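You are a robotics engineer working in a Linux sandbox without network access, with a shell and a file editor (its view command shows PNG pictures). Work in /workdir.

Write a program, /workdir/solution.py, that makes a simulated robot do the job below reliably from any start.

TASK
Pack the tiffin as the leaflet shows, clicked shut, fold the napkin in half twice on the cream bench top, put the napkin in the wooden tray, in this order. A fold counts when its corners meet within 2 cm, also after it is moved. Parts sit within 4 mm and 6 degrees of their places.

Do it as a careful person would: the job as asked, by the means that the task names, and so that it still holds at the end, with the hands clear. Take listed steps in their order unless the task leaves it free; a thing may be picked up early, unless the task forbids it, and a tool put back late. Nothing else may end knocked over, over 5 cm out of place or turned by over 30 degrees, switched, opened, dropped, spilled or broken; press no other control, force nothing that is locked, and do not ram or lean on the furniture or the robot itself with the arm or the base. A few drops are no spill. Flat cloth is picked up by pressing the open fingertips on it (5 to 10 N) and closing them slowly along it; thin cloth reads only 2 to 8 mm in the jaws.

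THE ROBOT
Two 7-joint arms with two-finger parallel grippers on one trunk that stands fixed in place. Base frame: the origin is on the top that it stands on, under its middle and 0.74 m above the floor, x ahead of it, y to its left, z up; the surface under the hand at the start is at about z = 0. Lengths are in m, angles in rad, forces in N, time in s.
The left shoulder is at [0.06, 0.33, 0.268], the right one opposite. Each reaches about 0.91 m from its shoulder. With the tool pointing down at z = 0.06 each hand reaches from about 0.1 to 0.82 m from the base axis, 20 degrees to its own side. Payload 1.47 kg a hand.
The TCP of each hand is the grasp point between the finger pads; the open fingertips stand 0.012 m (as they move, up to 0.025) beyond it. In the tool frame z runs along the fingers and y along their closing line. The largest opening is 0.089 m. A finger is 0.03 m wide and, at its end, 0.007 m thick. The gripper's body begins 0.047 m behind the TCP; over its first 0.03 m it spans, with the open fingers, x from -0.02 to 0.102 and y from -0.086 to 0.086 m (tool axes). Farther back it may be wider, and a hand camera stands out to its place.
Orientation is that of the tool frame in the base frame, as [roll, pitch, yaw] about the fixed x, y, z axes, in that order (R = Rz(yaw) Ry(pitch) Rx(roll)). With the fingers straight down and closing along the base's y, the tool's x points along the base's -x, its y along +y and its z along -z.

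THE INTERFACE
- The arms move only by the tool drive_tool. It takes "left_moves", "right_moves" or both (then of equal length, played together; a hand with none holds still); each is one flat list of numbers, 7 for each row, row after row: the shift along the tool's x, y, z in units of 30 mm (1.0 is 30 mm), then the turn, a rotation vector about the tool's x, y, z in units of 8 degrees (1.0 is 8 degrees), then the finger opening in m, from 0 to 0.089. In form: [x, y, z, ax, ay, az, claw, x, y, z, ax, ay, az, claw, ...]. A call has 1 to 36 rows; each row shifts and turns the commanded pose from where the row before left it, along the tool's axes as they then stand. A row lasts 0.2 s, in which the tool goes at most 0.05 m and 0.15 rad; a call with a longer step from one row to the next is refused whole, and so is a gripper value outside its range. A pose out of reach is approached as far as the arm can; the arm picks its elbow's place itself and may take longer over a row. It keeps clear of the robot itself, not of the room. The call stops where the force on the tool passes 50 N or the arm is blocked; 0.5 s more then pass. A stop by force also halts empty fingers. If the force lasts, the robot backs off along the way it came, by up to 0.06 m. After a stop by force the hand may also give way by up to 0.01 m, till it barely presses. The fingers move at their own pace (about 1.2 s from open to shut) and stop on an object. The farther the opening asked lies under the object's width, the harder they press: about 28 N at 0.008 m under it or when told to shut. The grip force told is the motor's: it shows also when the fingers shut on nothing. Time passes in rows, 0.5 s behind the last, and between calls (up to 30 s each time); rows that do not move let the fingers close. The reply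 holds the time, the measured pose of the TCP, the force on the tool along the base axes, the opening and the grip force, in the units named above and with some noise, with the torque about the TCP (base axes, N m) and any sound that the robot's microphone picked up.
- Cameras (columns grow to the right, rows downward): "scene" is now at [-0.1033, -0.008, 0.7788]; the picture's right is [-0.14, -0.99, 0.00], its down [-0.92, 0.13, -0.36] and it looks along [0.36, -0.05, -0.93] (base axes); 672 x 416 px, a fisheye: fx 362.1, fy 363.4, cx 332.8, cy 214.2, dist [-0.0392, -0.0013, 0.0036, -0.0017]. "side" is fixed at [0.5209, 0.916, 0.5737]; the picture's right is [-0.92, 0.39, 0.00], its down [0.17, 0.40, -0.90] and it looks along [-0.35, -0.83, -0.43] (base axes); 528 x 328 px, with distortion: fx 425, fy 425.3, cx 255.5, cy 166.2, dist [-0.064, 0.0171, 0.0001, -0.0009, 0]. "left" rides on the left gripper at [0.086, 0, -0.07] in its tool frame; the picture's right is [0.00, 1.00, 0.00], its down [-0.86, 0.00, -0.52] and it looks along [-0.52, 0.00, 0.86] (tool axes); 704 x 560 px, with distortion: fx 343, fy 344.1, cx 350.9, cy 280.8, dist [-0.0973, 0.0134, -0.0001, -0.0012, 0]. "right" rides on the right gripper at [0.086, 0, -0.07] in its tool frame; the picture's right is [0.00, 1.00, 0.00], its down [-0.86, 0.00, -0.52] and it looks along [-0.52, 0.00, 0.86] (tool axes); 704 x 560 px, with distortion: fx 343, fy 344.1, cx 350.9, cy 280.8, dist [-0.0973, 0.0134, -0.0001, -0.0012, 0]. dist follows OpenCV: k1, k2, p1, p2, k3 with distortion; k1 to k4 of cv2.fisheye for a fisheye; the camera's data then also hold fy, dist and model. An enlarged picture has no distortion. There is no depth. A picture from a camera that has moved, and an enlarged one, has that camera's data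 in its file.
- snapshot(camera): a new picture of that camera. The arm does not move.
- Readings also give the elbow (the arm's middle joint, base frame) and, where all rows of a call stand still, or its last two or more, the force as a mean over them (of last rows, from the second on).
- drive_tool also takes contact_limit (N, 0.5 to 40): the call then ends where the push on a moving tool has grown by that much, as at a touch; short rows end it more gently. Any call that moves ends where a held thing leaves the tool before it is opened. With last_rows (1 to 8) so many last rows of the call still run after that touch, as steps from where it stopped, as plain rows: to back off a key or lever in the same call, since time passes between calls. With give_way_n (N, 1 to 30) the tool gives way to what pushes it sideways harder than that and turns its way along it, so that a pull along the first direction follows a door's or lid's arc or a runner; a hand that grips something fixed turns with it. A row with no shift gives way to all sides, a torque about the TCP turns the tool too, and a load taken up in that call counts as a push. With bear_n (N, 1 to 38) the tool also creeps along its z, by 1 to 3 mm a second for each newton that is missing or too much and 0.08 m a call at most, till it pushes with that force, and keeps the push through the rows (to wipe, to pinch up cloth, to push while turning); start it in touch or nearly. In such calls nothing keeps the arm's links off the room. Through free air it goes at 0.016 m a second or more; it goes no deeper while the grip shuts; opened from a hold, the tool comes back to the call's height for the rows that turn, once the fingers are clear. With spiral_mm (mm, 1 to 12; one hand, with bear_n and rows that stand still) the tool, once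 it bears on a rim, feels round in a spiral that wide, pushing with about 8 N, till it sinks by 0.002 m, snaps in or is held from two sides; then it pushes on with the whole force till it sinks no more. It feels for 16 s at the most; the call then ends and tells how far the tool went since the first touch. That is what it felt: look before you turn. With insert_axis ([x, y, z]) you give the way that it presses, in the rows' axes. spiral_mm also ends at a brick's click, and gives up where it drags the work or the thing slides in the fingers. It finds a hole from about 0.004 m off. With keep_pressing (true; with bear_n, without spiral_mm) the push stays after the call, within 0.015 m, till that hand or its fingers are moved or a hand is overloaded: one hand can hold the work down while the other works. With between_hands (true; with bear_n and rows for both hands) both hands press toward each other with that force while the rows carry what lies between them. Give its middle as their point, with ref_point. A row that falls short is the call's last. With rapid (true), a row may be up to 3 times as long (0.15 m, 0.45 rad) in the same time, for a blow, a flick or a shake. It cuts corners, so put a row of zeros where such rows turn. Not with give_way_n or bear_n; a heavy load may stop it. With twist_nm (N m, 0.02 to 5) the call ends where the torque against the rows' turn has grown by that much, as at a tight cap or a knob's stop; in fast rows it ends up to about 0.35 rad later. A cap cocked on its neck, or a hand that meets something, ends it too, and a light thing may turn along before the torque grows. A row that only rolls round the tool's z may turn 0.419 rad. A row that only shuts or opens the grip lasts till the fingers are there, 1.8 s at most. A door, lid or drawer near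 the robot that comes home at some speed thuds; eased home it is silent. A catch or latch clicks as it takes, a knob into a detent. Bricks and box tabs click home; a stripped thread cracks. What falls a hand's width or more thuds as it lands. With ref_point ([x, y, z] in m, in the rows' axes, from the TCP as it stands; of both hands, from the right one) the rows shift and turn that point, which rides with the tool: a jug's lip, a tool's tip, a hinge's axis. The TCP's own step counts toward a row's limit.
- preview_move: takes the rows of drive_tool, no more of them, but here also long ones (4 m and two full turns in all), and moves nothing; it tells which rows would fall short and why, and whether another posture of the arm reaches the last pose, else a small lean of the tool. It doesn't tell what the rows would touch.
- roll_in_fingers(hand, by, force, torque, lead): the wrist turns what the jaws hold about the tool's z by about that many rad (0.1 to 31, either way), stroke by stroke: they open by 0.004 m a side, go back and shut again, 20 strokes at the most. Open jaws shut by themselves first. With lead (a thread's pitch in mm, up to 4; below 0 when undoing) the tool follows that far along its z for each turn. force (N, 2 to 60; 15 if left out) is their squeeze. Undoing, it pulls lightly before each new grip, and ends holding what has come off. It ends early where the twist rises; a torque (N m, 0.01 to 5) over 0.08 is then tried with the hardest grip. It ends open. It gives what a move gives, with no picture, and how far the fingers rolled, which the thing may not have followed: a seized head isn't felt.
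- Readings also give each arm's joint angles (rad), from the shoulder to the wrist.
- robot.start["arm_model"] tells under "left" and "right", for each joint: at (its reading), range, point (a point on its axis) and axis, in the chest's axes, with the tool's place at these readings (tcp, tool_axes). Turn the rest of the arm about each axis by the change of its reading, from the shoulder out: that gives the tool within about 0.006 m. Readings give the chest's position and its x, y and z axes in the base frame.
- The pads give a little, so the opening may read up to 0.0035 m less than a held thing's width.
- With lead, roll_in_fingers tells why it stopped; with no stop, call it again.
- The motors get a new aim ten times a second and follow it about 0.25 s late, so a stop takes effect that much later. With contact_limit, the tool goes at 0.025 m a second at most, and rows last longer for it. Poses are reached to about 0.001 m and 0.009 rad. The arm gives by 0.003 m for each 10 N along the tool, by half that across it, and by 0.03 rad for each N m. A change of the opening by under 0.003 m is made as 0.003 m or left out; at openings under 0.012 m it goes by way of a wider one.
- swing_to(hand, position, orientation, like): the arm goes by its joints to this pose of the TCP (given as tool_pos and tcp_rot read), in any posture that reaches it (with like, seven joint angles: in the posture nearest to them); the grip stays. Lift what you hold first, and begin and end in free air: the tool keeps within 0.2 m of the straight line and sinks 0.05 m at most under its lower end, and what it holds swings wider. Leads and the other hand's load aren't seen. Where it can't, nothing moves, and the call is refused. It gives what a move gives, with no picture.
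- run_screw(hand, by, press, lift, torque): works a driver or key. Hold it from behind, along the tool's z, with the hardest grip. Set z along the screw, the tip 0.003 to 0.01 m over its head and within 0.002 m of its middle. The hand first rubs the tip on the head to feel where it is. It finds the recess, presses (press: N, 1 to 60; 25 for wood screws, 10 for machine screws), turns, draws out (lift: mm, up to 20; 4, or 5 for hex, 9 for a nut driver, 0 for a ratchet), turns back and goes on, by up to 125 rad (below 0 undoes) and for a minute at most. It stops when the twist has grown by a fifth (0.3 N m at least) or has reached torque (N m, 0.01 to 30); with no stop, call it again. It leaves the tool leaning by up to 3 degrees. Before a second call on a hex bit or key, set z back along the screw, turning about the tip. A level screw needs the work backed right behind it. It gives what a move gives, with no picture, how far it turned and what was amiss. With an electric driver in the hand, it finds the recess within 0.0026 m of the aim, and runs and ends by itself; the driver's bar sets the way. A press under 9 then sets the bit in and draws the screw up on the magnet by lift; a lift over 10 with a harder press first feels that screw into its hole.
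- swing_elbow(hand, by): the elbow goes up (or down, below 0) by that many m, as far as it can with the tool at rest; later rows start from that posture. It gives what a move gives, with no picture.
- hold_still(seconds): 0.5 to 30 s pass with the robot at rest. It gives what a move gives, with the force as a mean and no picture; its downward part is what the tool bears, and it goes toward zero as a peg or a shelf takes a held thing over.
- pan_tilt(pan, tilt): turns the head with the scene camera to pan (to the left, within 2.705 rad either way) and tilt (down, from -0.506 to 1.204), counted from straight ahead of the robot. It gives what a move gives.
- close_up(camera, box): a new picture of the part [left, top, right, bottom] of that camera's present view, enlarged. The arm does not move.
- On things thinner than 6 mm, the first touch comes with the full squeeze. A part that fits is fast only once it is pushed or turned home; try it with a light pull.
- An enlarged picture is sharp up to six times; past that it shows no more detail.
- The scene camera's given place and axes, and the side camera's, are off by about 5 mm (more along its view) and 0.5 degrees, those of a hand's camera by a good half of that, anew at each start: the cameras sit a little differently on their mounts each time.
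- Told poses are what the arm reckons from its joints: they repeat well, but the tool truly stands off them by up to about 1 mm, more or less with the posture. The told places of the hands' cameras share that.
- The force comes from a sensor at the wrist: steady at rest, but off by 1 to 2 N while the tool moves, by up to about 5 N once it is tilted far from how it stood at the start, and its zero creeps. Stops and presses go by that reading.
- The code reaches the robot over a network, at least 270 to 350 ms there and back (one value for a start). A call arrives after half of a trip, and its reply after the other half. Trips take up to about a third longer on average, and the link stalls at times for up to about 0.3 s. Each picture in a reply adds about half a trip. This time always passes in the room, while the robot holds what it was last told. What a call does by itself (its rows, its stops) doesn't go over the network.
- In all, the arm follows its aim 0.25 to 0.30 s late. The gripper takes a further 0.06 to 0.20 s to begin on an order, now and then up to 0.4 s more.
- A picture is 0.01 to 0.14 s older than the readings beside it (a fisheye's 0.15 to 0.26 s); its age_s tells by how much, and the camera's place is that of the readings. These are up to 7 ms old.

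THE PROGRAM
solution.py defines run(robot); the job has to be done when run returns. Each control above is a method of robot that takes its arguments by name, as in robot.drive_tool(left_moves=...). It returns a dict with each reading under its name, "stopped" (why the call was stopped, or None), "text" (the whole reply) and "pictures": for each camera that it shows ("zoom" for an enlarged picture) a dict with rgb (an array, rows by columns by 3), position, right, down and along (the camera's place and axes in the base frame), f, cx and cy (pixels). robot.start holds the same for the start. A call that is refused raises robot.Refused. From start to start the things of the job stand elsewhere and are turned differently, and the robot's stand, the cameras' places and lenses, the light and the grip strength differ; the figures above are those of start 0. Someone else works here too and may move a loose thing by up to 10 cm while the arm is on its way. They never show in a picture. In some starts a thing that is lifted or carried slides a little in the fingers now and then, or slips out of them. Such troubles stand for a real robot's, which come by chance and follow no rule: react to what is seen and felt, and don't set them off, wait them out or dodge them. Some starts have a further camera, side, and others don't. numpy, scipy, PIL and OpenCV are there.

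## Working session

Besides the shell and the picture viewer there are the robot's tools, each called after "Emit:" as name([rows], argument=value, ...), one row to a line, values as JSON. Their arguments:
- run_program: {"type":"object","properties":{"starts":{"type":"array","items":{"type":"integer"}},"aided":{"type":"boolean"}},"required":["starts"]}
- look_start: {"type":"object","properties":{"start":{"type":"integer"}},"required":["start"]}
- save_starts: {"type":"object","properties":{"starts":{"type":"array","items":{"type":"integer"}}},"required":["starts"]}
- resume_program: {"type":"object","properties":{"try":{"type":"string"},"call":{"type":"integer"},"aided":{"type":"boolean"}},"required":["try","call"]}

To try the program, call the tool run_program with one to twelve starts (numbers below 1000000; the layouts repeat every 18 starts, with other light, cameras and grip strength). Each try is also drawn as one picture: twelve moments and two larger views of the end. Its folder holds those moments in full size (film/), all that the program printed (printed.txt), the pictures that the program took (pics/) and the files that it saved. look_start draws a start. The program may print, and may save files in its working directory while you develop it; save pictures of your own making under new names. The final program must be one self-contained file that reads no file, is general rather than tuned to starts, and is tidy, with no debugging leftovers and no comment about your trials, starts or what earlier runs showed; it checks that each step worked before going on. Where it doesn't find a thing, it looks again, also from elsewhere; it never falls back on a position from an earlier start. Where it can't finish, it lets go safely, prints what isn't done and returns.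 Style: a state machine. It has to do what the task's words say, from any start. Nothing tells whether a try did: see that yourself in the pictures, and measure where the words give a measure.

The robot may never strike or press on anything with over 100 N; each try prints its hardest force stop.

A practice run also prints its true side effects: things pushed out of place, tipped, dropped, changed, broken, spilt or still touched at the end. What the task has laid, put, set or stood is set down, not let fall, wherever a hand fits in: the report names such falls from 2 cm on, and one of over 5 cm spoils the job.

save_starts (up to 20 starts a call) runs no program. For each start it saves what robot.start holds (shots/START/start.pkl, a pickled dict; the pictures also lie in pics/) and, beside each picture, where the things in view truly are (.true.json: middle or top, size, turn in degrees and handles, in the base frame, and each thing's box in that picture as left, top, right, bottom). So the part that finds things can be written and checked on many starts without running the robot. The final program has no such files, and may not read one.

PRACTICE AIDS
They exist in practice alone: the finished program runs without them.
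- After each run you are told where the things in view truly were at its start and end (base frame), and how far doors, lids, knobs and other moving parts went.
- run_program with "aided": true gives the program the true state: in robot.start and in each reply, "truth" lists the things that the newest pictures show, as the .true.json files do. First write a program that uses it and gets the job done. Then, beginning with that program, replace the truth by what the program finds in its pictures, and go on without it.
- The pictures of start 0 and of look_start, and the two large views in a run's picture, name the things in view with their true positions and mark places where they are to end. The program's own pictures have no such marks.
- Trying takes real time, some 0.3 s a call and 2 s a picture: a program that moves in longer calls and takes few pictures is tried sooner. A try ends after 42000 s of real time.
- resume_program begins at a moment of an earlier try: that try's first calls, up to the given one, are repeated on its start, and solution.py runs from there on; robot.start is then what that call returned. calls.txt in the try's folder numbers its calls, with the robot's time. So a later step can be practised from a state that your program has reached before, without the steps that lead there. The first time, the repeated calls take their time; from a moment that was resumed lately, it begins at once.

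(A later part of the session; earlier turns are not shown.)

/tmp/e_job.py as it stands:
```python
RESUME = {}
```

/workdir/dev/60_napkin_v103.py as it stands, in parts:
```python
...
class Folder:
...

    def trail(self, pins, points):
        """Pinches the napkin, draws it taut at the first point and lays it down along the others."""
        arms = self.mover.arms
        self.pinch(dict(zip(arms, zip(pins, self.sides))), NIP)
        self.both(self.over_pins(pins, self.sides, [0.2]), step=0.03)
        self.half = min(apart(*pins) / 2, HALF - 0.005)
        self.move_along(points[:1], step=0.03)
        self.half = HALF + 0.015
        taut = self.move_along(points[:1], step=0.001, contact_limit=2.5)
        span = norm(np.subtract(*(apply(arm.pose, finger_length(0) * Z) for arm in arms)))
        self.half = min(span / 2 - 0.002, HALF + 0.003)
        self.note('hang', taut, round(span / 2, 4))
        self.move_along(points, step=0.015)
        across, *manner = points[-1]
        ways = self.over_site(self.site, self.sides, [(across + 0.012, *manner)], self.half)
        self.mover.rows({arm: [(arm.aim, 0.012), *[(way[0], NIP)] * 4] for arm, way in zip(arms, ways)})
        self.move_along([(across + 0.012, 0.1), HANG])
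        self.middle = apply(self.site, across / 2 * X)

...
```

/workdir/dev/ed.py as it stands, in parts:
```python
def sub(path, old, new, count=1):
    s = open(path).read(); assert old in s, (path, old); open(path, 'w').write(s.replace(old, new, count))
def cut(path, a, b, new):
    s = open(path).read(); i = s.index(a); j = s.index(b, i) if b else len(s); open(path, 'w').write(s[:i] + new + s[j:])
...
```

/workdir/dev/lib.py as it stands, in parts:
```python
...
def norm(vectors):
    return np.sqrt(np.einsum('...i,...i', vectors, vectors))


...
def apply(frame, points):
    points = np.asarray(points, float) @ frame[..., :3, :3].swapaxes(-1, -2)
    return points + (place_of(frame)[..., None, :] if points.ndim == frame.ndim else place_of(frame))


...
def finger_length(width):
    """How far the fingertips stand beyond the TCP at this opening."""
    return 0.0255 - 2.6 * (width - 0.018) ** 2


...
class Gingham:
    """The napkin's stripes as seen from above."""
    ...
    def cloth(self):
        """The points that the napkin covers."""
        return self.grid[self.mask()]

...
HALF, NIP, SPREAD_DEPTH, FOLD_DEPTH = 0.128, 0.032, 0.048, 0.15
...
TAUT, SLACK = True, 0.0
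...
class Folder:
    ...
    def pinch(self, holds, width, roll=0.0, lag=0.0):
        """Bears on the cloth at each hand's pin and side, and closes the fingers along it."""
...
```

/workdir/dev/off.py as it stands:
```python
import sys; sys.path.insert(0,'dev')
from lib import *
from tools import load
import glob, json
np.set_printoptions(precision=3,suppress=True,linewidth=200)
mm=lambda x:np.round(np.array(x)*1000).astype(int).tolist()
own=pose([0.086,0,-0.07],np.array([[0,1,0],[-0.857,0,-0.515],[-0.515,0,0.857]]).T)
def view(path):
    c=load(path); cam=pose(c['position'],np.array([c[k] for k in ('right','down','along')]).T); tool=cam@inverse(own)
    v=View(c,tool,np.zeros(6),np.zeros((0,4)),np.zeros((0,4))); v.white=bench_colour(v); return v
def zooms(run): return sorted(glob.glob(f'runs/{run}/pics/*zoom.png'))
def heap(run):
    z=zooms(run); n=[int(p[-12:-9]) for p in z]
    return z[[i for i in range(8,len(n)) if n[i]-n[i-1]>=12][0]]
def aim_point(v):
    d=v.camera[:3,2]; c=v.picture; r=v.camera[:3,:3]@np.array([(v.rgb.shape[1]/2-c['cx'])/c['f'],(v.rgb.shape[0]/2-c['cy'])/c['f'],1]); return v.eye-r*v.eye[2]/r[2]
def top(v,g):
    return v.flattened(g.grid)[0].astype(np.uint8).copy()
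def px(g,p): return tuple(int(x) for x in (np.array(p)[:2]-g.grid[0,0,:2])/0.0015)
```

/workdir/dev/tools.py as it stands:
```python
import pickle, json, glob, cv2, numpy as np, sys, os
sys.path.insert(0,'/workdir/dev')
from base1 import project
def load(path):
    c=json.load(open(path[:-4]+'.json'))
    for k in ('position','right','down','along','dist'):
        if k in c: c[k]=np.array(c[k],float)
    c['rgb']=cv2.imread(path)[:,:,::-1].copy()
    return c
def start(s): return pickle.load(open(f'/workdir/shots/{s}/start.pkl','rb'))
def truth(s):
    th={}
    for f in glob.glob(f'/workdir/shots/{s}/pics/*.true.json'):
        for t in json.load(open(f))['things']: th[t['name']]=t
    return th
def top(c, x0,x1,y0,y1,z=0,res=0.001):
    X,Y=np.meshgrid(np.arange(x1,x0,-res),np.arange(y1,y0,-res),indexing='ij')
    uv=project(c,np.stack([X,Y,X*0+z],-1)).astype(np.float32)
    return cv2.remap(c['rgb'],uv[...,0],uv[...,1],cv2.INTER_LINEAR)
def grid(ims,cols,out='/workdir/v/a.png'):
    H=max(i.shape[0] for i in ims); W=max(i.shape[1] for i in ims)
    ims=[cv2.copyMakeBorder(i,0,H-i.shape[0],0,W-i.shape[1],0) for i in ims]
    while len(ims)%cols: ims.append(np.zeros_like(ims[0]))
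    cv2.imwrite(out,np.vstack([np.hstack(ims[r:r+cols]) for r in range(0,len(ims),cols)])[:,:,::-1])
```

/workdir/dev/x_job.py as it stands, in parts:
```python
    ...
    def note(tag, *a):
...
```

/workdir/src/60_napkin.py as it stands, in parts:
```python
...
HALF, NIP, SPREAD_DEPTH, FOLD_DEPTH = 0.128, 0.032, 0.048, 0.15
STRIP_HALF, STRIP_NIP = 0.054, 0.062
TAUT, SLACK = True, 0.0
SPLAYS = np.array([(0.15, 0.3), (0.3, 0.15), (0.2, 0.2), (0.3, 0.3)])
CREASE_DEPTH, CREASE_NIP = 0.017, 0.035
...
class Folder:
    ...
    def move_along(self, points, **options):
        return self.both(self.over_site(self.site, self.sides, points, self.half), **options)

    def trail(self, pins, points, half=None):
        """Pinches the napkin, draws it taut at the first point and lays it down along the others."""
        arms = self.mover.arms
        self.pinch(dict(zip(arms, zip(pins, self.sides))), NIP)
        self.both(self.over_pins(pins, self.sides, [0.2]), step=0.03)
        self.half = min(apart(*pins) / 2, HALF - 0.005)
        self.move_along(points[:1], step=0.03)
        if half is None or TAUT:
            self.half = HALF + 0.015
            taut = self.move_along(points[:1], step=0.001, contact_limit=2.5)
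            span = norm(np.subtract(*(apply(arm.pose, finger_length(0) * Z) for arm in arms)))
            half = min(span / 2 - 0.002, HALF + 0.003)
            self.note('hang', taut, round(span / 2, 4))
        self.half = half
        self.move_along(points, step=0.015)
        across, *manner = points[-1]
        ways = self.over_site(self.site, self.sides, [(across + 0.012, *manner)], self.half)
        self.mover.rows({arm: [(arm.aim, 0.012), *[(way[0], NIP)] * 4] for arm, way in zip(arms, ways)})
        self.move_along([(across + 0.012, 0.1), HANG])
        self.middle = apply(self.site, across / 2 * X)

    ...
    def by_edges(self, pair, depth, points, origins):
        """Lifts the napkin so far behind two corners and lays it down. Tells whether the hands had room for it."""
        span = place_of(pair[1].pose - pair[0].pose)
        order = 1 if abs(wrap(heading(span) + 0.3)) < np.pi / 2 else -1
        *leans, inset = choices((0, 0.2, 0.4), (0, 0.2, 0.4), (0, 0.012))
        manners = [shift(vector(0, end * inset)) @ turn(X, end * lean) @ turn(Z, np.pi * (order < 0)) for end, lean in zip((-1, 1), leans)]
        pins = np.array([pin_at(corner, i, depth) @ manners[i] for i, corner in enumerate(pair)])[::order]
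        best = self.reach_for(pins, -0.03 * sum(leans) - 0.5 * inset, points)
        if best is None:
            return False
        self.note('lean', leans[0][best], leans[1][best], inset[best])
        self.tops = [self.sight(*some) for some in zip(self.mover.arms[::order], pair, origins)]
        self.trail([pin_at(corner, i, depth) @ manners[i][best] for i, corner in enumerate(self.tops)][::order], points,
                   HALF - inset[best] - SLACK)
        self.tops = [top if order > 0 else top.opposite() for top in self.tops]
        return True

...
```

```bash
cd /workdir
cat dev/t61.py; ls runs/105_start2/pics | tr '\n' ' '; cat runs/105_start2/log.txt | cut -c1-220; cat runs/105_start15/log.txt | cut -c1-200 | tail -22
```

```text
from off import *
run=sys.argv[1]; starts=[int(s) for s in sys.argv[2].split(',')]; skips=[int(s) for s in sys.argv[3].split(',')]; tiles=[]; size=int(sys.argv[4]) if sys.argv[4:] else 300
for s in starts:
    z=zooms(f'{run}_start{s}'); i=z.index(heap(f'{run}_start{s}')); row=[]
    for k in skips:
        try:
            v=view(z[i+k]); g=Gingham(v,aim_point(v),0.27); m=g.cloth().mean(0); g=Gingham(v,m,0.2); im=cv2.resize(top(v,g),(size,size),interpolation=cv2.INTER_CUBIC)
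        except Exception: im=np.zeros((size,size,3),np.uint8)
        cv2.putText(im,f'{s}+{k}',(5,20),0,0.6,(0,0,0),2); tiles.append(im)
cols=1800//size//len(skips)*len(skips); tiles+=[0*tiles[0]]*(-len(tiles)%cols)
cv2.imwrite('v/a.png',np.vstack([np.hstack(tiles[i:i+cols]) for i in range(0,len(tiles),cols)])[...,::-1])
000_left.json 000_left.png 000_right.json 000_right.png 000_scene.json 000_scene.png 000_side.json 000_side.png 007_scene.json 007_scene.png 008_left.json 008_left.png 009_right.json 009_right.png 012_zoom.json 012_zoom.png 015_zoom.json 015_zoom.png 019_zoom.json 019_zoom.png 024_zoom.json 024_zoom.png 033_zoom.json 033_zoom.png 036_zoom.json 036_zoom.png 042_zoom.json 042_zoom.png 047_zoom.json 047_zoom.png 050_zoom.json 050_zoom.png 052_zoom.json 052_zoom.png 059_zoom.json 059_zoom.png 062_zoom.json 062_zoom.png 064_zoom.json 064_zoom.png 081_zoom.json 081_zoom.png 097_zoom.json 097_zoom.png 103_zoom.json 103_zoom.png 104_zoom.json 104_zoom.png 122_zoom.json 122_zoom.png 132_zoom.json 132_zoom.png 133_scene.json 133_scene.png 134_zoom.json 134_zoom.png 135_scene.json 135_scene.png 149_zoom.json 149_zoom.png 150_scene.json 150_scene.png 156_zoom.json 156_zoom.png 157_zoom.json 157_zoom.png 164_scene.json 164_scene.png 176_zoom.json 176_zoom.png 177_scene.json 177_scene.png 12 survey [0.49, 0.85, 0.59]
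12 carrier 0.41
31 carrier 0.64
36 carrier 0.73
46 draw left [-17, 40, 0] 0 21
55 check ([1, -1], -0.2) 0.68
61 grip 0.0101
68 carrier 0.59
73 carrier 0.72
99 mount [0, 1] [0, 2, -1, 3, 1, 4] [0.71, 0.72, 0.65]
123 mount [1, -3] [-1, -1, 4, 6, 4, 9] [0.69, 0.68, 0.66]
156 room 3 47 0
156 slide left [-38, 14, 0] 0
186 pair 267 -52 [0.87 0.87 0.31 0.13]
186 site [290, 198] -90 (-1, -1)
207 lean 0.0 0.0 0.0
207 sight 0.84 [2, -1]
207 sight 0.79 [-1, -1]
228 w [0.002, 0.002]
256 pair 296 0 [0.84 0.88 0.85 0.84]
256 STATE first_fold call 95
256 site [305, 78] -90 (-1, -1)
284 lean 0.0 0.0 0.0
284 sight 0.87 [2, 1]
284 sight 0.91 [-1, -1]
311 w [0.002, 0.0023]
330 strip [153, 304] 302 across [2, 3] along [4, 2] [0.79 0.86] true [[1,151,3],[2,-152,1],[9,-160,1],[2,146,1]]
330 STATE second_fold call 120
330 site 1 [305, 3] 178 [0.3 0.3] 6 20
362 sight 0.87 [0, -3]
362 sight 0.66 [-2, -2]
381 w [0.0108, 0.0036]
384 hung
394 laid [0.0104, 0.0036]
416 quarter [157, 158] beyond [6, 1] top [151, 157] 0.88 true [[-73,-77,6],[-68,-72,1],[-84,-63,1],[-75,-75,1]] 19
416 STATE stow call 144
12 survey [0.34, 0.8, 0.41]
12 carrier 0.34
30 carrier 0.56
36 carrier 0.56
58 mount [1, 0] [4, 0, -6, 3, -7, 1] [0.68, 0.75, 0.72]
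83 mount [0, 3] [1, 2, -1, -2, -4, -8] [0.65, 0.75, 0.73]
117 room -2 38 1
117 site [305, 227] -100 (-1, -1)
136 lean 0.0 0.0 0.0
136 sight 0.82 [1, 0]
136 sight 0.43 [-2, -1]
154 site [305, 227] -100 (-1, -1)
172 lean 0.0 0.0 0.0
172 sight 0.83 [1, 0]
172 sight 0.43 [-4, 1]
189 site [305, 227] -100 (-1, -1)
207 lean 0.0 0.0 0.0
207 sight 0.8 [0, 1]
207 sight 0.42 [-3, 0]
224 STATE first_fold call 95
```

View /workdir/runs/105_start2/film.png

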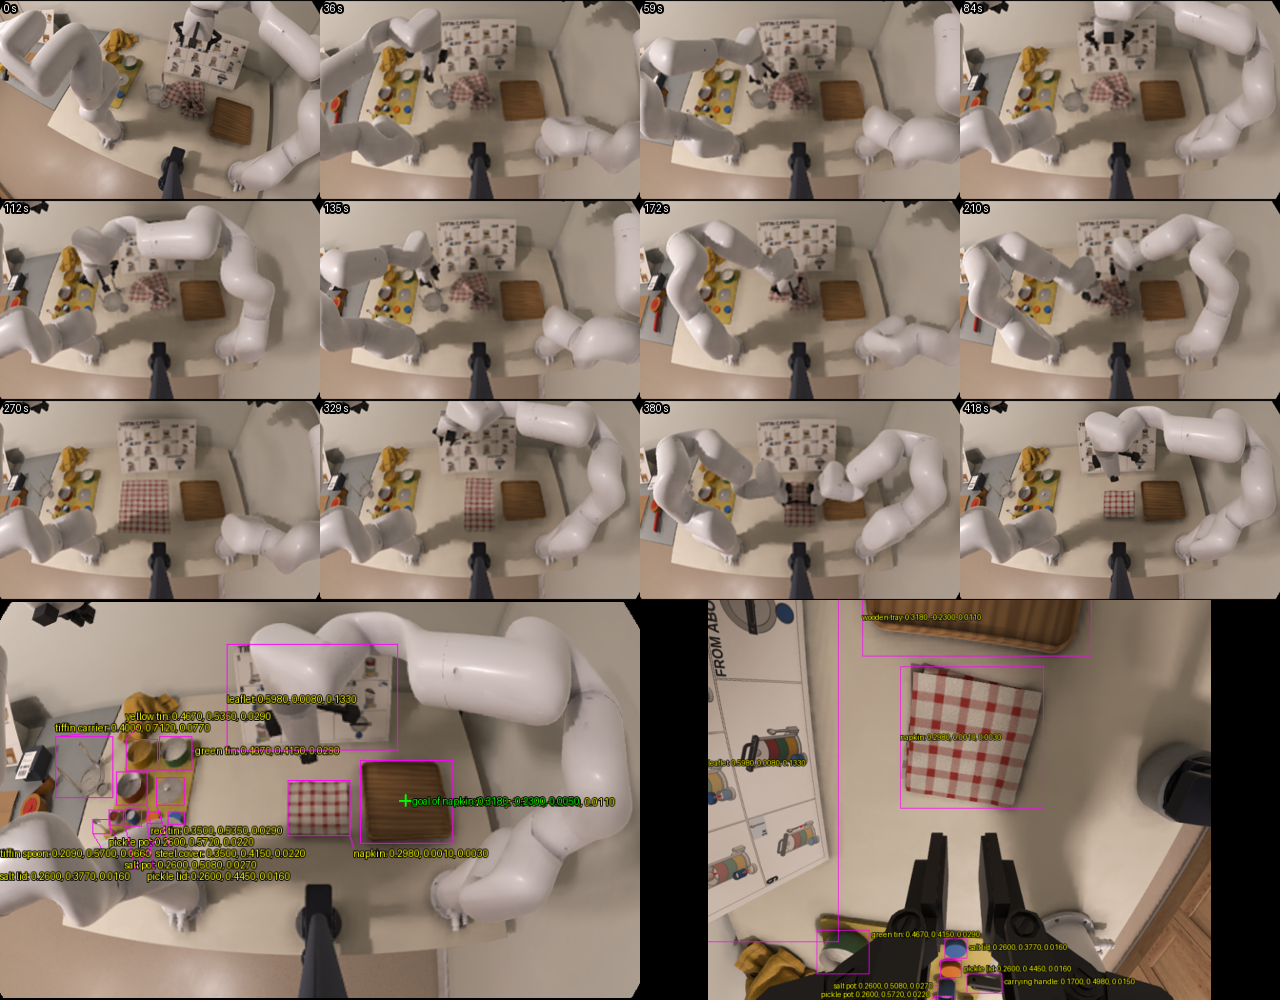

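```bash
cd /workdir && cat > dev/t63.py <<'EOF'
from off import *
tiles=[]
for spec in sys.argv[2:]:
    d,n=spec.split('/'); v=view(f'runs/{d}/pics/{n}_zoom.png' if 0 else [z for z in zooms(d) if n+'_zoom' in z][0]); g=Gingham(v,aim_point(v),0.27); m=g.cloth().mean(0); g=Gingham(v,m,0.19); size=int(sys.argv[1])
    im=cv2.resize(top(v,g),(size,size),interpolation=cv2.INTER_CUBIC); cv2.putText(im,spec,(5,20),0,0.6,(0,0,0),2); tiles.append(im)
cols=min(len(tiles),1600//size); tiles+=[0*tiles[0]]*(-len(tiles)%cols)
cv2.imwrite('v/a.png',np.vstack([np.hstack(tiles[i:i+cols]) for i in range(0,len(tiles),cols)])[...,::-1])
EOF
python3 dev/t63.py 400 105_start2/097 105_start2/122 105_start2/149 105_start2/176; cat dev/off.py | head -20
```

```text
import sys; sys.path.insert(0,'dev')
from lib import *
from tools import load
import glob, json
np.set_printoptions(precision=3,suppress=True,linewidth=200)
mm=lambda x:np.round(np.array(x)*1000).astype(int).tolist()
own=pose([0.086,0,-0.07],np.array([[0,1,0],[-0.857,0,-0.515],[-0.515,0,0.857]]).T)
def view(path):
    c=load(path); cam=pose(c['position'],np.array([c[k] for k in ('right','down','along')]).T); tool=cam@inverse(own)
    v=View(c,tool,np.zeros(6),np.zeros((0,4)),np.zeros((0,4))); v.white=bench_colour(v); return v
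def zooms(run): return sorted(glob.glob(f'runs/{run}/pics/*zoom.png'))
def heap(run):
    z=zooms(run); n=[int(p[-12:-9]) for p in z]
    return z[[i for i in range(8,len(n)) if n[i]-n[i-1]>=12][0]]
def aim_point(v):
    d=v.camera[:3,2]; c=v.picture; r=v.camera[:3,:3]@np.array([(v.rgb.shape[1]/2-c['cx'])/c['f'],(v.rgb.shape[0]/2-c['cy'])/c['f'],1]); return v.eye-r*v.eye[2]/r[2]
def top(v,g):
    return v.flattened(g.grid)[0].astype(np.uint8).copy()
def px(g,p): return tuple(int(x) for x in (np.array(p)[:2]-g.grid[0,0,:2])/0.0015)
```

View /workdir/v/a.png

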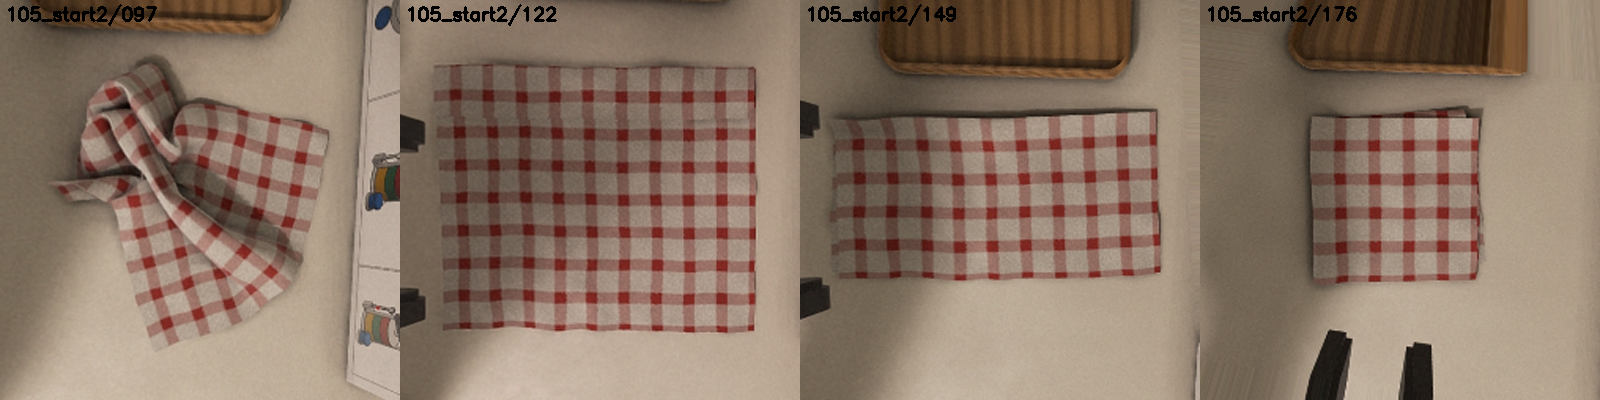

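```bash
cd /workdir && for s in 3 8 6 7; do ls runs/105_start$s/pics | grep zoom.png | tail -6 | tr '\n' ' '; echo; grep -E "strip|lean|site|sight|pair" runs/105_start$s/log.txt | tail -9 | cut -c1-200; done
```

```text
127_zoom.png 139_zoom.png 141_zoom.png 157_zoom.png 164_zoom.png 165_zoom.png 
258 pair 298 0 [0.83 0.88 0.85 0.87]
258 site [290, 112] -90 (-1, -1)
291 lean 0.0 0.0 0.0
291 sight 0.87 [-1, 1]
291 sight 0.89 [-1, 1]
331 strip [140, 302] 300 across [1, 2] along [4, 2] [0.85 0.85] true [[3,150,4],[-1,-152,1],[28,-159,1],[29,148,1]]
331 site 1 [290, 7] -180 [0.3 0.3] 2 20
364 sight 0.87 [-2, -3]
364 sight 0.42 [-4, -5]
121_zoom.png 123_zoom.png 140_zoom.png 148_zoom.png 149_zoom.png 168_zoom.png 
224 pair 297 -9 [0.84 0.87 0.85 0.88]
224 site [290, 112] -90 (-1, -1)
252 lean 0.0 0.0 0.0
252 sight 0.88 [-2, -1]
252 sight 0.87 [1, 4]
297 strip [138, 302] 302 across [1, 2] along [2, 2] [0.86 0.87] true [[-1,151,3],[0,-151,2],[28,-157,1],[26,148,1]]
297 site 1 [305, 7] -173 [0.15 0.3 ] 16 18
331 sight 0.88 [-2, -1]
331 sight 0.62 [-1, -3]
130_zoom.png 132_zoom.png 153_zoom.png 162_zoom.png 163_zoom.png 180_zoom.png 
249 pair 295 1 [0.83 0.88 0.86 0.87]
249 site [275, -63] -90 (-1, -1)
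277 lean 0.0 0.0 0.0
277 sight 0.88 [2, 3]
277 sight 0.86 [1, 2]
320 strip [150, 310] 302 across [2, 3] along [10, 1] [0.85 0.85] true [[2,150,5],[2,-153,2],[10,-168,1],[17,135,1]]
320 site 1 [290, -78] 177 [0.3 0.3] 14 17
357 sight 0.71 [0, 0]
357 sight 0.87 [0, -2]
124_zoom.png 132_zoom.png 134_zoom.png 152_zoom.png 159_zoom.png 160_zoom.png 
271 pair 297 1 [0.83 0.88 0.83 0.86]
271 site [290, 108] -90 (-1, -1)
295 lean 0.0 0.0 0.0
295 sight 0.82 [-2, 0]
295 sight 0.87 [1, 1]
341 strip [150, 303] 300 across [2, 2] along [2, 2] [0.83 0.88] true [[1,149,3],[0,-153,1],[4,-158,1],[2,147,2]]
341 site 1 [320, 18] -180 [0.3 0.3] 8 15
374 sight 0.85 [-1, -3]
374 sight 0.8 [0, -4]
```

```bash
cd /workdir && ls -d runs/05[5-7]_* runs/03[78]_* runs/02[67]_*; for d in runs/05[5-7]_*; do echo $d; ls $d/pics | grep png | tail -8 | tr '\n' ' '; echo; cut -c1-400 $d/printed.txt | tail -3; done; ls dev/*.py | tr '\n' ' '
```

```text
runs/026_start17
runs/027_start17
runs/037_start17
runs/038_start17
runs/055_start1
runs/056_start1
runs/057_start19
runs/055_start1
073_scene.png 075_scene.png 076_scene.png 077_zoom.png 079_scene.png 080_zoom.png 083_scene.png 087_zoom.png 
w [0.0028]; left -1 1 pinched [[-152,60,1],[140,37,27],[142,43,35],[-146,66,1]] 296; top [[-152,60,1],[-4,42,132],[-7,52,135],[-146,66,1]] 199; over [[-152,60,1],[-112,31,26],[-114,41,39],[-146,66,1]] 57; done [[-152,60,1],[-132,45,26],[-160,53,13],[-147,66,1]] 36; 
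runs/056_start1
073_scene.png 075_scene.png 076_scene.png 077_zoom.png 079_scene.png 080_zoom.png 084_scene.png 088_zoom.png 
w [0.0023]; left -1 1 pinched [[-155,36,1],[139,32,1],[141,24,17],[-150,44,1]] 297; top [[-155,36,1],[144,35,1],[11,28,122],[-150,44,1]] 298; over [[-153,41,1],[87,64,1],[-116,16,22],[-147,48,1]] 241; done [[-154,40,1],[75,70,1],[-158,18,11],[-148,47,1]] 239; 
runs/057_start19
068_scene.png 070_scene.png 071_scene.png 072_zoom.png 074_scene.png 075_zoom.png 079_scene.png 083_zoom.png 
w [0.0024]; left 1 -1 pinched [[152,48,13],[-142,66,1],[-150,60,1],[147,37,1]] 302; top [[14,53,133],[-142,66,1],[-150,60,1],[25,32,115]] 211; over [[-119,49,35],[-144,67,1],[-151,61,1],[-109,33,26]] 56; done [[-171,57,1],[-146,67,1],[-154,60,1],[-147,41,23]] 36; 
dev/60_napkin_v103.py dev/base0.py dev/base1.py dev/big.py dev/e_c.py dev/e_c2.py dev/e_carry.py dev/e_d.py dev/e_dbg.py dev/e_fold.py dev/e_gap.py dev/e_h.py dev/e_keep.py dev/e_lay.py dev/e_m2.py dev/e_m3.py dev/e_m4.py dev/e_mid.py dev/e_n.py dev/e_pack.py dev/e_prev.py dev/e_prev2.py dev/e_rel.py dev/e_shear.py dev/e_snap.py dev/e_sq.py dev/e_survey.py dev/e_tuck.py dev/ed.py dev/fake.py dev/fit0.py dev/fk_strip.py dev/kin.py dev/lib.py dev/m1.py dev/m2.py dev/m3.py dev/m4.py dev/mont.py dev/off.py dev/old_60.py dev/old_60b.py dev/p0.py dev/p1.py dev/p2.py dev/p3.py dev/p4.py dev/room.py dev/sv.py dev/t1.py dev/t10.py dev/t11.py dev/t12.py dev/t13.py dev/t14.py dev/t15.py dev/t16.py dev/t17.py dev/t18.py dev/t19.py dev/t2.py dev/t20.py dev/t21.py dev/t22.py dev/t23.py dev/t24.py dev/t25.py dev/t26.py dev/t27.py dev/t28.py dev/t29.py dev/t3.py dev/t30.py dev/t31.py dev/t32.py dev/t33.py dev/t34.py dev/t35.py dev/t4.py dev/t40.py dev/t41.py dev/t42.py dev/t43.py dev/t44.py dev/t5.py dev/t50.py dev/t51.py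 dev/t6.py dev/t60.py dev/t61.py dev/t62.py dev/t63.py dev/t7.py dev/t8.py dev/t9.py dev/tools.py dev/v1.py dev/v2.py dev/x_common.py dev/x_job.py dev/x_pack.py dev/x_resume.py 
```

```bash
cd /workdir
cat > /tmp/p1.py <<'EOF'
from ed import *
sub(N, '''    def trail(self, pins, points, half=None):''', '''    def trail(self, pins, points):''')
cut(N, '''        if half is None or TAUT:''', '''        self.move_along(points, step=0.015)''', '''        self.half = HALF + 0.015
        taut = self.move_along(points[:1], step=0.001, contact_limit=2.5)
        span = norm(np.subtract(*(apply(arm.pose, finger_length(0) * Z) for arm in arms)))
        self.half = min(span / 2 - 0.002, HALF + 0.003)
        self.note('hang', taut, round(span / 2, 4))
''')
sub(N, '''[::order], points,
                   HALF - inset[best] - SLACK)''', '''[::order], points)''')
sub(N, '''TAUT, SLACK = True, 0.0
''', '')
EOF
cat dev/ed.py; PYTHONPATH=dev python3 /tmp/p1.py; sed -n '/def trail/,/def let_down/p' src/60_napkin.py; cat dev/job.sh; cat src/35_eyes.py; grep -n "def by_tips" -A8 src/*.py; grep -n "def finger_length" -A5 src/*.py; for s in 0 1 2 3 4 5 6 7 8 11 15 17; do echo $s $(grep -E "second_fold|strip" runs/104_start$s/log.txt | cut -c1-190); done
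```

```text
def sub(path, old, new, count=1):
    s = open(path).read(); assert old in s, (path, old); open(path, 'w').write(s.replace(old, new, count))
def cut(path, a, b, new):
    s = open(path).read(); i = s.index(a); j = s.index(b, i) if b else len(s); open(path, 'w').write(s[:i] + new + s[j:])
B, V, H, M, EY, F, T, G, S, P, N = ('/workdir/src/' + n + '.py' for n in '10_base 20_see 25_shapes 30_move 35_eyes 40_find 42_things 45_gingham 50_scout 55_pack 60_napkin'.split())
    def trail(self, pins, points):
        """Pinches the napkin, draws it taut at the first point and lays it down along the others."""
        arms = self.mover.arms
        self.pinch(dict(zip(arms, zip(pins, self.sides))), NIP)
        self.both(self.over_pins(pins, self.sides, [0.2]), step=0.03)
        self.half = min(apart(*pins) / 2, HALF - 0.005)
        self.move_along(points[:1], step=0.03)
        self.half = HALF + 0.015
        taut = self.move_along(points[:1], step=0.001, contact_limit=2.5)
        span = norm(np.subtract(*(apply(arm.pose, finger_length(0) * Z) for arm in arms)))
        self.half = min(span / 2 - 0.002, HALF + 0.003)
        self.note('hang', taut, round(span / 2, 4))
        self.move_along(points, step=0.015)
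        across, *manner = points[-1]
        ways = self.over_site(self.site, self.sides, [(across + 0.012, *manner)], self.half)
        self.mover.rows({arm: [(arm.aim, 0.012), *[(way[0], NIP)] * 4] for arm, way in zip(arms, ways)})
        self.move_along([(across + 0.012, 0.1), HANG])
        self.middle = apply(self.site, across / 2 * X)

    def let_down(self):
#!/bin/bash
# job.sh ['START: (run, call[, pkl, state])', ...] [extra devfile]
cd /workdir; echo "RESUME = {$1}" > /tmp/e_job.py
dev/build.sh dev/x_common.py dev/x_job.py $2 /tmp/e_job.py; python3 -c "import solution"

def bench_colour(view):
    """The colour of the brighter, nearly colourless half of the picture."""
    colours = view.rgb[::4, ::4].reshape(-1, 3).astype(float)
    colours = colours[colours.min(1) > 0.6 * colours.max(1)]
    return np.median(colours[colours.sum(1) >= np.median(colours.sum(1))], axis=0)


class Eyes:
    """Takes pictures, and knows how each camera sits on its mount and tints what it sees."""

    def __init__(self, mover):
        self.mover = mover
        self.mounts = {name: np.zeros(6) for name in ('left', 'right', 'scene')}
        self.whites = {}
        self.plain = {name: self.view(name, mover.robot.start['pictures'][name]) for name in ('left', 'right')}

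    def carrier(self, camera):
        return {'left': self.mover.left.pose, 'right': self.mover.right.pose, 'scene': np.eye(4)}[camera]

    def view(self, camera, picture):
        arms = self.mover.left, self.mover.right
        cover = [MAST[:3]] + [arm.body()[:-len(arm.load) or None] for arm in arms]
        load = np.vstack([moved_balls(arm.pose, arm.load) for arm in arms])
        view = View(picture, self.carrier(camera), self.mounts[camera], np.vstack(cover), load)
        view.white = self.whites.setdefault(camera, bench_colour(view))
        return view

    def look(self, camera):
        self.plain[camera] = self.view(camera, self.mover.call('snapshot', camera=camera)['pictures'][camera])
        return self.plain[camera]

    def close_up(self, camera, point, radius):
        """An enlarged picture of the ball around this point."""
        plain = self.plain[camera]
        point = apply(plain.carrier @ inverse(self.carrier(camera)), point)
        size = np.array(plain.rgb.shape[1::-1])
        half = np.clip(radius * plain.scale(point), 45, size.min() / 2 - 1)
        middle = np.clip(plain.project(point), half, size - half)
        box = [int(value) for value in (*(middle - half), *(middle + half))]
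        return self.view(camera, self.mover.call('close_up', camera=camera, box=box)['pictures']['zoom'])

    def aim(self, arm, point, distance=0.3, lean=10 * DEG, yaw=None):
        """Brings the hand's camera over the point, and the other arm out of the way."""
        self.mover.rest(self.mover.other(arm))
        yaw = yaw_of(arm.pose) if yaw is None else yaw
        farther, aside = choices((0, 0.06, 0.12), np.arange(-180, 180, 20) * DEG)
        goals = viewing(point, yaw + aside, distance + farther, lean)
        gaps, postures = self.mover.plan(arm, [goals], arm.opening)
        ranked = np.argsort(0.01 * abs(aside) + 0.2 * farther - np.minimum(gaps, 0.02))
        for best in ranked[gaps[ranked] > 0][:12:3]:
            with suppress(Setback):
                return self.mover.travel(arm, goals[best], postures[best])
        raise Setback('the camera cannot get there')

    def look_at(self, arm, point, radius, *manner, **more):
        self.aim(arm, point, *manner, **more)
        return self.close_up(arm.name, point, radius)
src/10_base.py:137:def by_tips(frame, width):
src/10_base.py-138-    """The tool pose that has the middle of its fingertips in this frame."""
src/10_base.py-139-    return frame @ shift(vector(0, 0, -finger_length(width)))
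src/10_base.py:132:def finger_length(width):
src/10_base.py-133-    """How far the fingertips stand beyond the TCP at this opening."""
src/10_base.py-134-    return 0.0255 - 2.6 * (width - 0.018) ** 2
src/10_base.py-135-
src/10_base.py-136-
src/10_base.py-137-def by_tips(frame, width):
0 389 strip [152, 303] 300 across [2, 3] along [-2, 3] [0.85 0.87] true [[2,149,4],[-3,-151,2],[5,-150,1],[12,153,1]] 389 STATE second_fold call 145
1 261 strip [151, 306] 301 across [2, 3] along [5, 1] [0.87 0.85] true [[1,150,4],[0,-151,1],[6,-159,1],[8,145,1]] 261 STATE second_fold call 94
2 322 strip [152, 306] 300 across [2, 2] along [5, 2] [0.84 0.86] true [[1,150,3],[2,-151,2],[6,-159,1],[4,146,1]] 322 STATE second_fold call 123
3 348 strip [152, 305] 301 across [2, 2] along [4, 2] [0.84 0.87] true [[1,149,4],[1,-153,1],[6,-160,1],[2,147,1]] 348 STATE second_fold call 127
4 341 strip [151, 304] 301 across [2, 2] along [4, 2] [0.84 0.86] true [[4,150,4],[-1,-152,1],[4,-158,1],[8,148,1]] 341 STATE second_fold call 123
5 287 strip [150, 306] 301 across [2, 2] along [6, 2] [0.85 0.86] true [[2,150,4],[2,-152,1],[7,-161,1],[5,143,2]] 287 STATE second_fold call 107
6 330 strip [152, 308] 300 across [2, 4] along [4, 2] [0.86 0.85] true [[3,151,5],[0,-151,2],[6,-158,1],[8,147,2]] 330 STATE second_fold call 128
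7
8 277 strip [152, 305] 300 across [2, 3] along [4, 2] [0.86 0.87] true [[-1,151,3],[-3,-151,1],[6,-159,1],[1,146,1]] 277 STATE second_fold call 99
11 307 strip [152, 305] 300 across [2, 2] along [4, 2] [0.85 0.86] true [[-1,149,3],[0,-152,2],[5,-160,1],[4,144,2]] 307 STATE second_fold call 109
15 293 strip [152, 308] 301 across [2, 2] along [6, 2] [0.83 0.85] true [[2,150,4],[0,-152,2],[5,-162,1],[4,143,1]] 293 STATE second_fold call 113
17 311 strip [154, 309] 298 across [2, 2] along [12, 2] [0.86 0.87] true [[2,148,3],[0,-151,1],[20,-168,1],[9,138,1]] 311 STATE second_fold call 117
```

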